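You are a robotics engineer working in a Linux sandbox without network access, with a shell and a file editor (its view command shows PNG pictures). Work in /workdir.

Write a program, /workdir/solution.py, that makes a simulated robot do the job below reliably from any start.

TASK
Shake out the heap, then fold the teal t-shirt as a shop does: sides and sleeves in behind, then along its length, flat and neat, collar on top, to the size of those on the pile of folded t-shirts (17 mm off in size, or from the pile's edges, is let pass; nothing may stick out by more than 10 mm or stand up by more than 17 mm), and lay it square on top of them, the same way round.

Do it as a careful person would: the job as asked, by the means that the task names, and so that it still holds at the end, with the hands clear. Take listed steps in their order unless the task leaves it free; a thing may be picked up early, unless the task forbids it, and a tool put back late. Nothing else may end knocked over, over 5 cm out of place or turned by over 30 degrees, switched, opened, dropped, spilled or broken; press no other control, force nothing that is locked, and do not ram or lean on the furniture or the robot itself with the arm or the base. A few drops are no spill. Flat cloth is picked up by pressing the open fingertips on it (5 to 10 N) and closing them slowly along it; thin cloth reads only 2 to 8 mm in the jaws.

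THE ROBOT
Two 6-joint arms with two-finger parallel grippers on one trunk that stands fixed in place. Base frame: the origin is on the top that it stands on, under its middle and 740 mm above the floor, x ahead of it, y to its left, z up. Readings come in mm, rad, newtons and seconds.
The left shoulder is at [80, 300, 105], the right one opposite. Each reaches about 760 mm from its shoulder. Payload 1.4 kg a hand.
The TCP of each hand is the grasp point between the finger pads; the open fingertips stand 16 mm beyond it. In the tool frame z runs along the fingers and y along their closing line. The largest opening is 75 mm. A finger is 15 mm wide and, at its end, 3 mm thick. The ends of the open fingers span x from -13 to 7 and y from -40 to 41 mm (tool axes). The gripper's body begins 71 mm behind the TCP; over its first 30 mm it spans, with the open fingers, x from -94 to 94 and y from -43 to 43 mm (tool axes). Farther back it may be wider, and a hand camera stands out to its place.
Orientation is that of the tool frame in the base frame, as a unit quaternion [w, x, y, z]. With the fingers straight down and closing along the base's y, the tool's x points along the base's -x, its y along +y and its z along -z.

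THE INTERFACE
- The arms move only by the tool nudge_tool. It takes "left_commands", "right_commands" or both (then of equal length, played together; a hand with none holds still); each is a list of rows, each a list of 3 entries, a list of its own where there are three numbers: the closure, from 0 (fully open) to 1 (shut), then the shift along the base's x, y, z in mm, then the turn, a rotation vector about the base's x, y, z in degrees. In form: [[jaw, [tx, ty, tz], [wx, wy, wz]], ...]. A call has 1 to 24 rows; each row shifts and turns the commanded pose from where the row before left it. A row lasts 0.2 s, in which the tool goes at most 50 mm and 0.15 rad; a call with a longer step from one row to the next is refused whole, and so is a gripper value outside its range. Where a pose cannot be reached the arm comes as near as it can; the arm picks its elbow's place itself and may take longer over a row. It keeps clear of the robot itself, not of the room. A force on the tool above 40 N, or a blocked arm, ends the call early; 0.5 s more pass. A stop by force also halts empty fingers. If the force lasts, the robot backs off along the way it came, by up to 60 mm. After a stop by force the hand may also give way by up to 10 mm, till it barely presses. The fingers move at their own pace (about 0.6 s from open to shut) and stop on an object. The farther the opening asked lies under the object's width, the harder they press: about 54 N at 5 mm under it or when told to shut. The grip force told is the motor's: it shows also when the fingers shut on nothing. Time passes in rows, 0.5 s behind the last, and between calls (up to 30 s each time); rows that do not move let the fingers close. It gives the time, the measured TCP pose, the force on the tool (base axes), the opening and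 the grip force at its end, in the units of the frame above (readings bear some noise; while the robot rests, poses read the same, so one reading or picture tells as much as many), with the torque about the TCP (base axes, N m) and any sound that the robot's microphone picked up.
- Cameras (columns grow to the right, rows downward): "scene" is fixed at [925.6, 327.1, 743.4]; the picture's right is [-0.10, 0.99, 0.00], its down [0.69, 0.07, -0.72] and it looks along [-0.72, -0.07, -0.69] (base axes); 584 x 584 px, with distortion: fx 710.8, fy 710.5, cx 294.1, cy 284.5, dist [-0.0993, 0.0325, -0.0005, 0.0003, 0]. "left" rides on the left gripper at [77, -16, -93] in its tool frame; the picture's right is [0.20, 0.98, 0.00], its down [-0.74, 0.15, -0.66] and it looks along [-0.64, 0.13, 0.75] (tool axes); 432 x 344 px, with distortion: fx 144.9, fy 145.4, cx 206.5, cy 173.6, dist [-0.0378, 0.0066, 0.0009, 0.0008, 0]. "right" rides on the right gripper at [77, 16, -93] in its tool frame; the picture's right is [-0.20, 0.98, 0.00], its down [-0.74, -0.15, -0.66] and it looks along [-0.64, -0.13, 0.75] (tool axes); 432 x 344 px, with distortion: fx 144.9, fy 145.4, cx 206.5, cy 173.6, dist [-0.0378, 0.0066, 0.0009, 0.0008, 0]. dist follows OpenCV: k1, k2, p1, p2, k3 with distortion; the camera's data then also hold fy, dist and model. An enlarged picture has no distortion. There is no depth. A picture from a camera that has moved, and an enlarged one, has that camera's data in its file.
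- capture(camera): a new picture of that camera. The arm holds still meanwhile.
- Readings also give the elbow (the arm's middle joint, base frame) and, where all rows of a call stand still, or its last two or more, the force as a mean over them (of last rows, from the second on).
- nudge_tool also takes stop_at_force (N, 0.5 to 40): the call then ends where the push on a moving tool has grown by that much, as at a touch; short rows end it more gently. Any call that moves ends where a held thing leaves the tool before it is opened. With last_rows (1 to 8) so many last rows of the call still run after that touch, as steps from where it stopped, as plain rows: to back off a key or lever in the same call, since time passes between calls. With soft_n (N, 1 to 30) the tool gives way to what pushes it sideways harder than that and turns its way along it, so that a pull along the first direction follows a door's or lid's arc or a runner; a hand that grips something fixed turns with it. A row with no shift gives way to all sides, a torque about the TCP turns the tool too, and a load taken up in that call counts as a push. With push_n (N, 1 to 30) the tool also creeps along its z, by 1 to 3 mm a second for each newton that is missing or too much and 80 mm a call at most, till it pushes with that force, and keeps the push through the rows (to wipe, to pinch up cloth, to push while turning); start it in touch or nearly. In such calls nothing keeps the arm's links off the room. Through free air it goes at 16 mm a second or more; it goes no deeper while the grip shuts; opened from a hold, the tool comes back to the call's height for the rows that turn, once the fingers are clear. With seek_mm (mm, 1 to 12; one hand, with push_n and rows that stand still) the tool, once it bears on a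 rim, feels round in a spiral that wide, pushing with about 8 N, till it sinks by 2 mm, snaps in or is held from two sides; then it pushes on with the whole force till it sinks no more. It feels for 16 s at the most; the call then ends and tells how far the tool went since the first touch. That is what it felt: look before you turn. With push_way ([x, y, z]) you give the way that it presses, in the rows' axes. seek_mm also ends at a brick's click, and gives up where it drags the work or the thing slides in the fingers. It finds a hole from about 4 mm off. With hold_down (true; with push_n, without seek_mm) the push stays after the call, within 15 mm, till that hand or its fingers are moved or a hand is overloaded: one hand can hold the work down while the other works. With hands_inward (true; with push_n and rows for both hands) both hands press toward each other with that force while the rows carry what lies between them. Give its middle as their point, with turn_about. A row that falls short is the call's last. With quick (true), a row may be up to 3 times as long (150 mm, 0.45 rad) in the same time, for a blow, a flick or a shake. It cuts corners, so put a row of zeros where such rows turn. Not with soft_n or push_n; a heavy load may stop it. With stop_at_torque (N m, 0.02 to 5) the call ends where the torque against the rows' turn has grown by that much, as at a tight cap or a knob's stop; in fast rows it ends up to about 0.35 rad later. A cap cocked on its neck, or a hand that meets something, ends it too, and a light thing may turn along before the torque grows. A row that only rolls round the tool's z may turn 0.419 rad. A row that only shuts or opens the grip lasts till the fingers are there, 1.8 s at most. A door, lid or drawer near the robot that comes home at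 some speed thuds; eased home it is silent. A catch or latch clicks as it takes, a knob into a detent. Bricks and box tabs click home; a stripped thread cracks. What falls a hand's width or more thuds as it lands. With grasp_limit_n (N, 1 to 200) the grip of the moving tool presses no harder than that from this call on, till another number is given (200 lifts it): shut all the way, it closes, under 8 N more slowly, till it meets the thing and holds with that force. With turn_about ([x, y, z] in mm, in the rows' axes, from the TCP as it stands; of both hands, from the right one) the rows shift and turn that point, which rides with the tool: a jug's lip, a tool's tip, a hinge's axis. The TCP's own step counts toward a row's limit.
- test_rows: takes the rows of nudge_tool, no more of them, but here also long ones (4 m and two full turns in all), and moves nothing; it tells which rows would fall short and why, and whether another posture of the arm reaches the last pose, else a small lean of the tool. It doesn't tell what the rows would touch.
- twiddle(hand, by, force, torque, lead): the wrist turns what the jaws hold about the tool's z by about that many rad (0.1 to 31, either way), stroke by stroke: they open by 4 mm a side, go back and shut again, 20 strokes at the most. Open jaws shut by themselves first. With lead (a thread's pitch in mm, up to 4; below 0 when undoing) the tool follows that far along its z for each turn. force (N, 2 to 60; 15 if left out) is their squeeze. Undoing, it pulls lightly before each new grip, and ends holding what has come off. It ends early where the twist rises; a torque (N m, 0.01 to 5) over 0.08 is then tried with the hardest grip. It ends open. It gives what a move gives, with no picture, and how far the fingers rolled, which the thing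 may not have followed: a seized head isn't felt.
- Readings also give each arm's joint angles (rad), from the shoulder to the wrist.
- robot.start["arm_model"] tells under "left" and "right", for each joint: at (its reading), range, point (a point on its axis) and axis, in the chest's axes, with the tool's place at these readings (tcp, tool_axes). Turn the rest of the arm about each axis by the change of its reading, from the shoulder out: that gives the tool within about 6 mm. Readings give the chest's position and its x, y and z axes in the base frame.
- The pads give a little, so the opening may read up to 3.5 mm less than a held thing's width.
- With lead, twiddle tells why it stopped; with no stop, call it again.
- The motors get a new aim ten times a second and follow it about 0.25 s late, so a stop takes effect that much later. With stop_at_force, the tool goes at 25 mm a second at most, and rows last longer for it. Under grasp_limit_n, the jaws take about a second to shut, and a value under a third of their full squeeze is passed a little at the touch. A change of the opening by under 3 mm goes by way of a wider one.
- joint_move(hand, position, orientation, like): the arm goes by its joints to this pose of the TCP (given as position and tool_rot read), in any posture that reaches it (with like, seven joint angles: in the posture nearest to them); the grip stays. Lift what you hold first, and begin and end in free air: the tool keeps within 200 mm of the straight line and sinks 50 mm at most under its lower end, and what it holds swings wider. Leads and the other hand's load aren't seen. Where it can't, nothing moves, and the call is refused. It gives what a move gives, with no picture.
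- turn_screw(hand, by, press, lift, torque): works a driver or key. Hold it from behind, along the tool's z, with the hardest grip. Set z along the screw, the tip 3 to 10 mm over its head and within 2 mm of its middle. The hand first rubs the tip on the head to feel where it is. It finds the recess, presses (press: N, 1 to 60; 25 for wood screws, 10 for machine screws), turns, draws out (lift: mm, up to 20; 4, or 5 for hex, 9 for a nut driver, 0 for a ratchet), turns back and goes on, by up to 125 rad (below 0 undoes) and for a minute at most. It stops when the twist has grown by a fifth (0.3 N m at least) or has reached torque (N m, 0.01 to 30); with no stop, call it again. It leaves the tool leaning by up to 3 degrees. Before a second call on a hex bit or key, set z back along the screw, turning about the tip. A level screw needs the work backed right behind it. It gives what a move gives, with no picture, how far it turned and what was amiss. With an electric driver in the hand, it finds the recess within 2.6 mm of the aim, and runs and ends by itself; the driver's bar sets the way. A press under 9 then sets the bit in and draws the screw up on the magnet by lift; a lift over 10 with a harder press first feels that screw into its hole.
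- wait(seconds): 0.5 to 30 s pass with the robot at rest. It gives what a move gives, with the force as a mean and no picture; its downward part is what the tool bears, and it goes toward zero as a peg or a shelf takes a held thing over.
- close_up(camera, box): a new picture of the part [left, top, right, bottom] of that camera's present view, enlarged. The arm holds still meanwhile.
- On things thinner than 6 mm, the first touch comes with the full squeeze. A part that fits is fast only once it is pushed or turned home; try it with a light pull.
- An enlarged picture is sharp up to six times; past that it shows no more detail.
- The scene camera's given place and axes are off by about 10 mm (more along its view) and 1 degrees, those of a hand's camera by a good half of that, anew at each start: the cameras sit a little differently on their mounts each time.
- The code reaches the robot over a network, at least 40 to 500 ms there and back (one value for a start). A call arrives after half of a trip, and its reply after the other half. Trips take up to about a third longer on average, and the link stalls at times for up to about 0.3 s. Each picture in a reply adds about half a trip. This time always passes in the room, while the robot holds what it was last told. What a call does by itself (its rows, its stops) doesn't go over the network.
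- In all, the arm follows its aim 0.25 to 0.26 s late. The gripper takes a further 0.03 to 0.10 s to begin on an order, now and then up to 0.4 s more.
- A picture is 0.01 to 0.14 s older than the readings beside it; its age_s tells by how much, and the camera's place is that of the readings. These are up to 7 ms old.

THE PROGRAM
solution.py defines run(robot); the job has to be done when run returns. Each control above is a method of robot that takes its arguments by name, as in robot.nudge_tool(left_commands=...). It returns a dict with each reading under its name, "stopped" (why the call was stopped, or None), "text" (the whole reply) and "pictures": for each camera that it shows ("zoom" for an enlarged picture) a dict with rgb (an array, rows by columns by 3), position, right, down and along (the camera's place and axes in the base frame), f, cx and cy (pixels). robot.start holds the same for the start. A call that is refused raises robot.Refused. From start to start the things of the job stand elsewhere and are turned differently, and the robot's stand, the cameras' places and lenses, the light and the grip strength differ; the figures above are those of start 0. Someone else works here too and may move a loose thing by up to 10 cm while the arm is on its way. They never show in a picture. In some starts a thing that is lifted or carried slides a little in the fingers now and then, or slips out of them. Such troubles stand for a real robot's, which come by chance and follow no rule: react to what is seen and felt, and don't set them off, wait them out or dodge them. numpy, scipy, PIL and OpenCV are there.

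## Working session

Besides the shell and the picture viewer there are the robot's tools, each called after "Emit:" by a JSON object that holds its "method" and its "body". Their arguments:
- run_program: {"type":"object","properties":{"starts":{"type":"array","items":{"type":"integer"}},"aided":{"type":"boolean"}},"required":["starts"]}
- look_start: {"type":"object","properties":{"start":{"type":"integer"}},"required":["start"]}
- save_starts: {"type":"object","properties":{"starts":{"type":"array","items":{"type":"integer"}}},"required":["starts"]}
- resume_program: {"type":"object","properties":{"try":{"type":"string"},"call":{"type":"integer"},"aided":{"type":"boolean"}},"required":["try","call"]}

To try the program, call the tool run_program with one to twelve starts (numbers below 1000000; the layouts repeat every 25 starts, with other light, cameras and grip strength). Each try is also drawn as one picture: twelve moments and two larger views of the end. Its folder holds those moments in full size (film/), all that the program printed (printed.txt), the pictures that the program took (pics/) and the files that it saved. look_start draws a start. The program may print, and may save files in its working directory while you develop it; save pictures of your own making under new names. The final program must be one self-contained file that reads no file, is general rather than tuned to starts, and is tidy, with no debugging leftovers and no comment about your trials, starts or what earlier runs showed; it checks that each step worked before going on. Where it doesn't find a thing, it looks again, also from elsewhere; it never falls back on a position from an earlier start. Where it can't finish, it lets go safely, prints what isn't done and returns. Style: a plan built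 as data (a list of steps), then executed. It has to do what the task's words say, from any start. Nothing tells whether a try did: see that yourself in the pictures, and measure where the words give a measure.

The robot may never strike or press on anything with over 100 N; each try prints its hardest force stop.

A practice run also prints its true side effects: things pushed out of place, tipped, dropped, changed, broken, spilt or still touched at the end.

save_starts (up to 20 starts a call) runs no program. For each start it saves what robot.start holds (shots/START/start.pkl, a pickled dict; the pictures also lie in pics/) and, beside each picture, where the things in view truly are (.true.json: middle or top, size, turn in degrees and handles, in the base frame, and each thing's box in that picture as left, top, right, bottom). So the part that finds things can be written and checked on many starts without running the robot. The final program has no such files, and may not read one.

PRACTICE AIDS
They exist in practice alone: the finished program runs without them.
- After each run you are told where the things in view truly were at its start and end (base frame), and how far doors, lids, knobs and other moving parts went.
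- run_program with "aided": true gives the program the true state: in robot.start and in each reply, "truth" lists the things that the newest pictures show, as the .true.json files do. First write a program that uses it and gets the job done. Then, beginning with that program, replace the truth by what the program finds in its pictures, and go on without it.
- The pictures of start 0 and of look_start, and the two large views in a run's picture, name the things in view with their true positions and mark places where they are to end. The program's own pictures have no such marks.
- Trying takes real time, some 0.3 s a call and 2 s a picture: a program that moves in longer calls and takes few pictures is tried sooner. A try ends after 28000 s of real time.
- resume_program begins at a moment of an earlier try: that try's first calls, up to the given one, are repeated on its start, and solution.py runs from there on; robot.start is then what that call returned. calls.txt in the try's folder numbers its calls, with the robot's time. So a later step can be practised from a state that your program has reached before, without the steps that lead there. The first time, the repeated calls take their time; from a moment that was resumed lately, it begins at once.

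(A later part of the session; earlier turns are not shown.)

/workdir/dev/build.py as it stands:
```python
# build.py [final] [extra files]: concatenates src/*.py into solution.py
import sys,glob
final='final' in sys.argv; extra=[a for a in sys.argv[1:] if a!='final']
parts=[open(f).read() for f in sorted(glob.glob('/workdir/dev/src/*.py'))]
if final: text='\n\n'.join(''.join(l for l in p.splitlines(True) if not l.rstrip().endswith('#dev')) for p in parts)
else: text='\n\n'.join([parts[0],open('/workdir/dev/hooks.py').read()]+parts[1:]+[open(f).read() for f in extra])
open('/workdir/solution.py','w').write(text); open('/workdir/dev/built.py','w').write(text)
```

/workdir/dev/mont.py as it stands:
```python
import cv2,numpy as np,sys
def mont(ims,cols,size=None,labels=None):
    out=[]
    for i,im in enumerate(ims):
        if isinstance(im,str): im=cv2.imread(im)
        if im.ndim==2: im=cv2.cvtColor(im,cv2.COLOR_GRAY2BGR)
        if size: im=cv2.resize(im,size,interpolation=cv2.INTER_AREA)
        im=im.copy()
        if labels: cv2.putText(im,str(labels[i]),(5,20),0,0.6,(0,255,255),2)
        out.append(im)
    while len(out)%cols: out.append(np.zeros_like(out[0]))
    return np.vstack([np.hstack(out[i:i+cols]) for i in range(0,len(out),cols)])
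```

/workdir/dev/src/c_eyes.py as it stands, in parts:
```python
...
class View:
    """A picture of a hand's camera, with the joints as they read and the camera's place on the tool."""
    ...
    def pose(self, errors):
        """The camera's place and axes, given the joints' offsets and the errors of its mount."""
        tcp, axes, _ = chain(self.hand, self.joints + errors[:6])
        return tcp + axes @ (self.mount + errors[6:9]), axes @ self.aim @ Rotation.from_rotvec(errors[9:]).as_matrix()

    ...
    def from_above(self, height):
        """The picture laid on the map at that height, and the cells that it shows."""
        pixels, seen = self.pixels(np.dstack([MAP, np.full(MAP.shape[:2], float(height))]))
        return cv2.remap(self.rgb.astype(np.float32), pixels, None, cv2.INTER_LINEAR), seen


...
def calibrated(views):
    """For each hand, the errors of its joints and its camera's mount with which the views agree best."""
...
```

View /workdir/dev/m1.png

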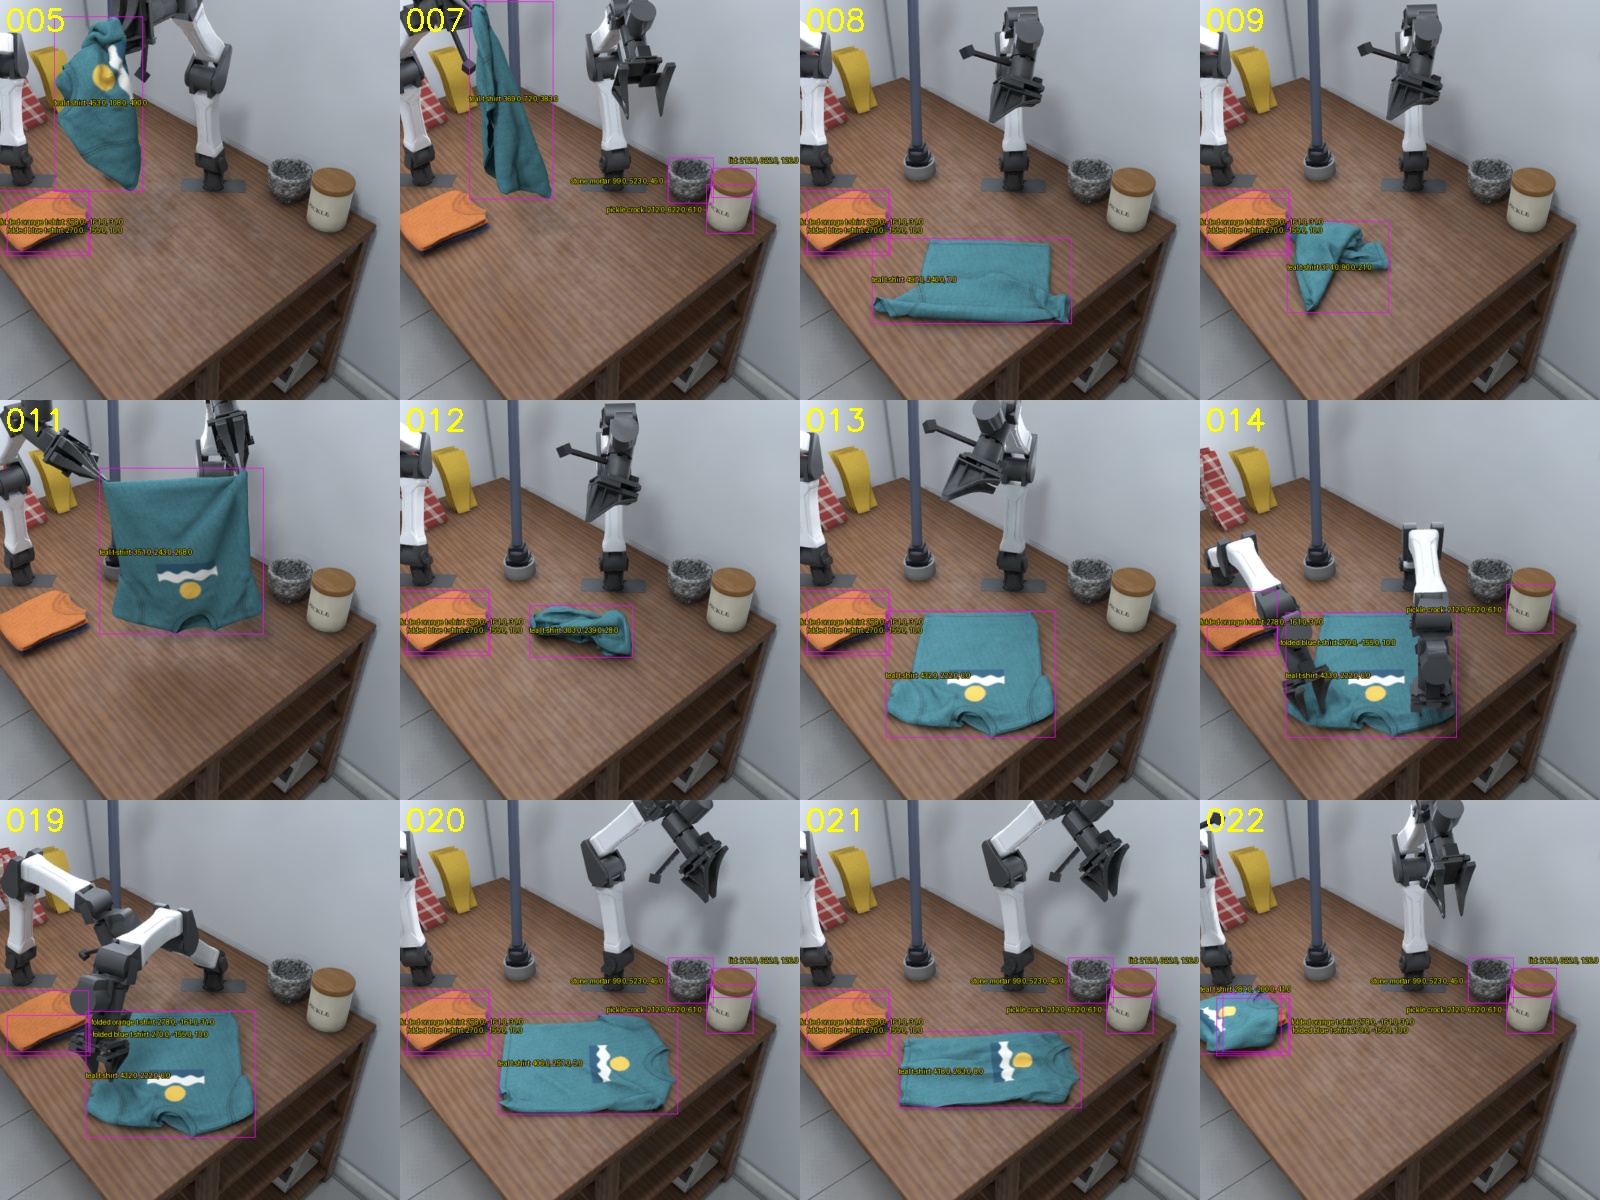

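```bash
cd /workdir; python dev/build.py; cat > /tmp/off.py <<'E'
import sys,pickle,os,time; sys.path.insert(0,'/workdir/dev'); os.chdir('/tmp')
from built import *
from mont import mont
SS=(0,1,3,4,6,7,10,12,17,20,21,24)
def jn(hand,r):
    a,sign=r[hand+'_joint angles'],MIRROR[hand]
    return np.array([sign * a[0], a[1], a[3], a[4], sign * (a[5] - math.pi / 2), sign * a[6]])
def load(s):
    D=[d for d in pickle.load(open(f'/workdir/data/043/{s}.pkl','rb')) if d['hand']!='scene']
    for d in D:
        h=d['hand']; d['view']=View(h,d['pic'],jn(h,d['read']),d['read'][h+'_opening'])
        if d.get('zoom'): d['zview']=View(h,d['zoom'],jn(h,d['read']),d['read'][h+'_opening'])
    return D
def show(im): # map -> picture, x down, y right
    return np.ascontiguousarray(np.clip(im,0,255).astype(np.uint8).transpose(1,0,2)[...,::-1])
E
cat > /tmp/g2.py <<'E'
from off import *
ims=[]; E={}
for s in SS:
    D=load(s); use=[i for i in(0,1,2,3,4,6,7,10,13) if i<len(D)]; t=time.time()
    e=calibrated([D[i]['view'] for i in use]); E[s]=e; print(s,round(time.time()-t,1),open('/tmp/log.txt').readlines()[-1].strip())
    acc=[];
    for i in (0,1,2,3,4,5,6,7):
        v=D[i]['view']; v.position,v.axes=v.pose(e[v.hand]); im,seen=v.from_above(0); im[~seen]=np.nan; acc.append(im)
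    ims.append(cv2.resize(show(np.nan_to_num(np.nanmedian(acc,0))),None,fx=.8,fy=.8))
pickle.dump(E,open('/tmp/E.pkl','wb'))
cv2.imwrite('/workdir/dev/m1.png',mont(ims,3,None,[str(s) for s in SS]))
E
cd /tmp; python g2.py 2>&1 | grep -v Warn
```

```text
  ims.append(cv2.resize(show(np.nan_to_num(np.nanmedian(acc,0))),None,fx=.8,fy=.8))
0 1.4 calibration 2806 1235 [ 1.8  0.2  0.6  0.1  0.5 -1.5  1.  -0.2  0.9  0.   0.4  0.2  1.2  0.8 -0.1 -1.3  0.6 -0.3  0.6  0.9 -0.5  2.   1.3 -0.3] 0.9
1 1.4 calibration 2906 1281 [-1.1  0.1 -1.2 -0.5 -0.   0.6  1.4 -0.2 -1.3 -0.1 -0.9 -0.2 -1.3  0.2  0.8  0.8 -0.3  0.3 -0.7 -0.1  1.1  0.5 -0.3 -0.5] 1.3
3 1.5 calibration 3397 1599 [ 0.1  0.4 -0.   0.5 -0.1  0.6  1.3 -0.8 -0.6  1.7 -2.1 -0.4  0.3  0.9 -0.1  1.   1.  -1.5 -0.4 -0.7  0.8 -0.4 -0.2 -0.8] 3.4
4 1.5 calibration 3439 1644 [ 1.2  0.   0.6  2.  -0.8 -1.2 -1.3  0.3  0.1 -1.1 -0.3 -0.3  1.1  0.3 -0.5  0.5 -0.9 -0.3  0.5  1.3 -1.7  0.8  0.3 -0.2] 0.9
6 1.5 calibration 3227 1346 [-2.6  1.5 -1.4 -1.1 -0.4  1.8 -0.2 -0.3 -0.5  0.7 -0.9 -0.1 -1.6  1.2 -0.1  1.1  0.8 -0.4  1.3 -1.1  0.9  0.1 -0.8  0.1] 1.3
7 1.3 calibration 2787 1163 [ 0.6 -0.1  0.5  0.3  0.  -1.3  0.4 -0.8  0.  -0.1 -0.2 -0.4  0.9  0.1 -0.1  0.6  1.1  0.  -0.7 -0.3 -1.   0.1  0.5 -0.3] 1.9
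10 1.3 calibration 2700 1191 [ 0.2  0.1  0.1  0.1 -0.7 -0.5  0.2 -1.1  0.6 -0.1 -0.3  0.1  0.7  0.1 -0.7 -0.1  0.1 -0.8  1.  -0.7 -0.7  0.4  0.3  0.1] 1.3
12 1.4 calibration 2622 1042 [-0.2 -0.1  0.7 -0.8  0.1 -0.3 -0.6  0.   0.   1.8 -0.   0.1 -0.5  0.2  0.4  0.5 -0.4 -0.2  0.7 -0.7 -0.9 -0.4 -0.2 -0.5] 1.3
17 1.4 calibration 2677 1059 [ 0.9  0.5  0.5  0.8 -0.4  1.4  1.   0.8 -0.7 -1.1  0.   0.4  1.7  1.3 -0.4 -0.6  1.1 -0.1  0.1  1.1  1.7 -0.9  0.2 -0.7] 1.4
20 1.4 calibration 2993 1294 [ 1.2  0.5  0.4 -0.3 -0.1 -0.  -3.2 -0.9  1.1  0.8 -0.3  0.1  1.3  0.4 -0.1 -1.3  0.6  1.1  1.8  0.4 -1.   1.5  0.5 -0.3] 1.5
21 1.2 calibration 2093 848 [ 0.1  0.  -0.1 -0.6  0.   2.5  0.  -0.1 -0.5  0.3  0.   0.6  0.6  0.5 -0.8 -0.2  0.5 -0.1 -1.1 -0.  -0.7 -0.2  0.9  0.3] 1.0
24 0.8 calibration 1547 622 [-0.4  0.2 -0.1 -1.3  0.5 -0.6  0.1  0.9  0.2  0.2  0.2 -0.4 -0.9  0.4  0.3  1.  -0.4 -0.7  0.7 -0.7  1.   1.1 -0.9 -1. ] 0.7
```

View /workdir/dev/m1.png

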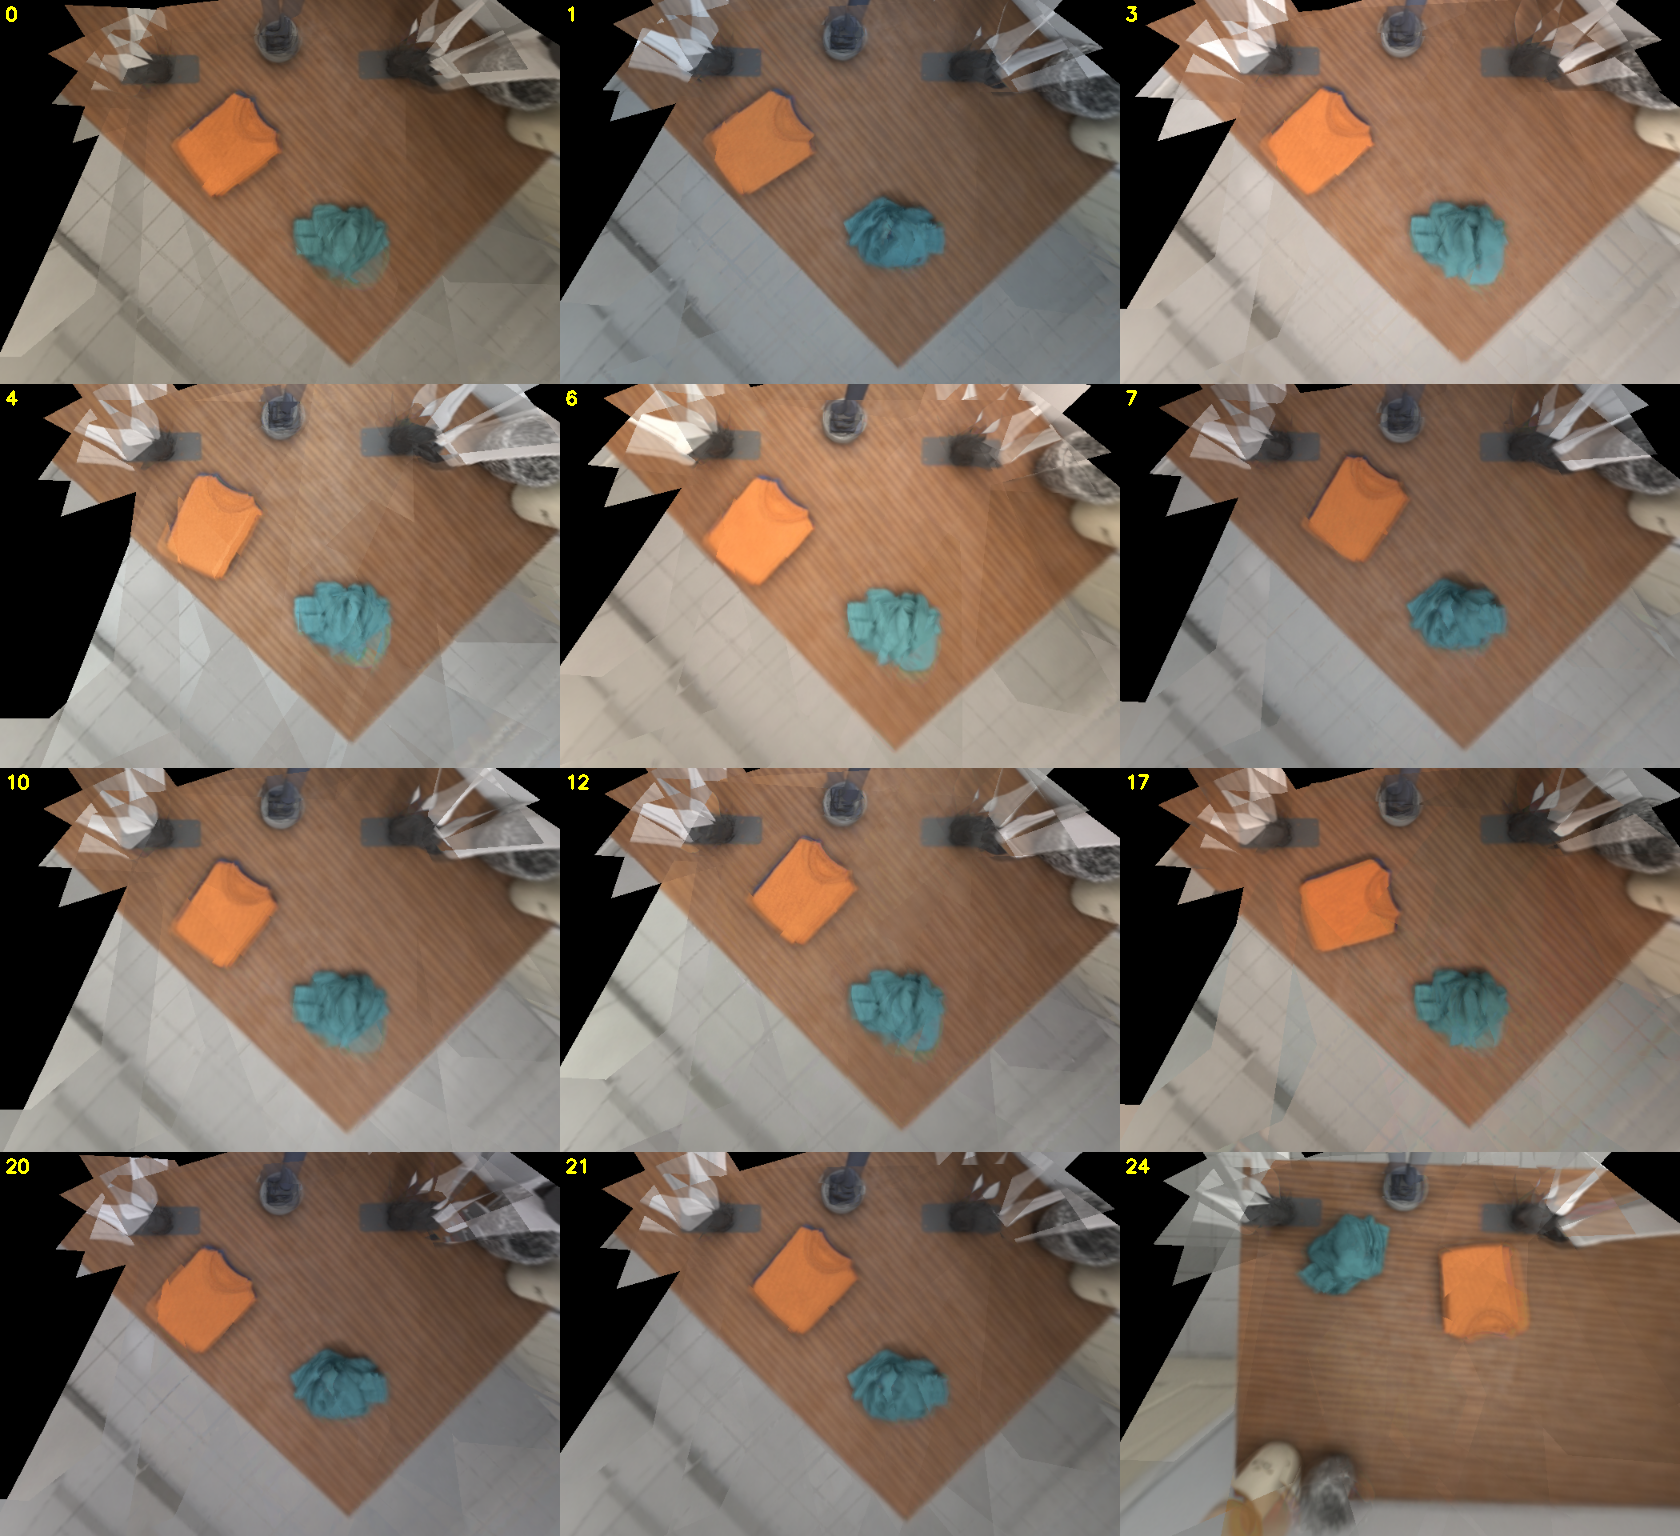

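```bash
cd /tmp; cat > /tmp/g3.py <<'E'
from off import *
E=pickle.load(open('/tmp/E.pkl','rb')); ims=[]
for s in (0,1,4,7):
    D=load(s)
    for i in (0,3):
        v=D[i]['zview']; v.position,v.axes=v.pose(E[s][v.hand]); im,seen=v.from_above(0 if i==0 else 42)
        L=np.log(cv2.GaussianBlur(im,(0,0),.8)+8); warm=seen&(L[...,0]>L[...,1]+.15)&(L[...,1]>L[...,2]+.05)
        ref=np.median(L[warm],0); print(s,i,np.exp(ref).round(),(ref[0]-ref[1]).round(2),(ref[1]-ref[2]).round(2)); L-=ref
        a,b,c=L[...,0]-L[...,1],L[...,1]-L[...,2],L.mean(2)
        row=[show(im*seen[...,None])]+[cv2.applyColorMap(show(np.dstack([128+128*x*seen]*3))[...,0],cv2.COLORMAP_TURBO) for x in(a,b,c)]
        ims.append(np.hstack([r[60:420,(280 if i==0 else 80):(680 if i==0 else 480)] for r in row]))
cv2.imwrite('/workdir/dev/m1.png',np.vstack(ims[:6]))
E
python g3.py; cd /workdir; python - <<'E'
import cv2,numpy as np,glob,sys
sys.path.insert(0,'dev')
from mont import mont
fs=sorted(glob.glob('data/042/*.png')); ims=[cv2.resize(cv2.imread(f),(432,344)) for f in fs]
cv2.imwrite('dev/m2.png',mont(ims,4,None,[f[-12:] for f in fs]))
E
```

```text
0 0 [149. 111.  84.] 0.3 0.28
0 3 [144. 105.  74.] 0.31 0.35
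1 0 [131. 104.  87.] 0.23 0.18
1 3 [148. 122. 100.] 0.2 0.2
4 0 [171. 137. 111.] 0.22 0.22
4 3 [190. 148. 113.] 0.25 0.27
7 0 [153. 120.  98.] 0.24 0.2
7 3 [132.  98.  73.] 0.3 0.3
```

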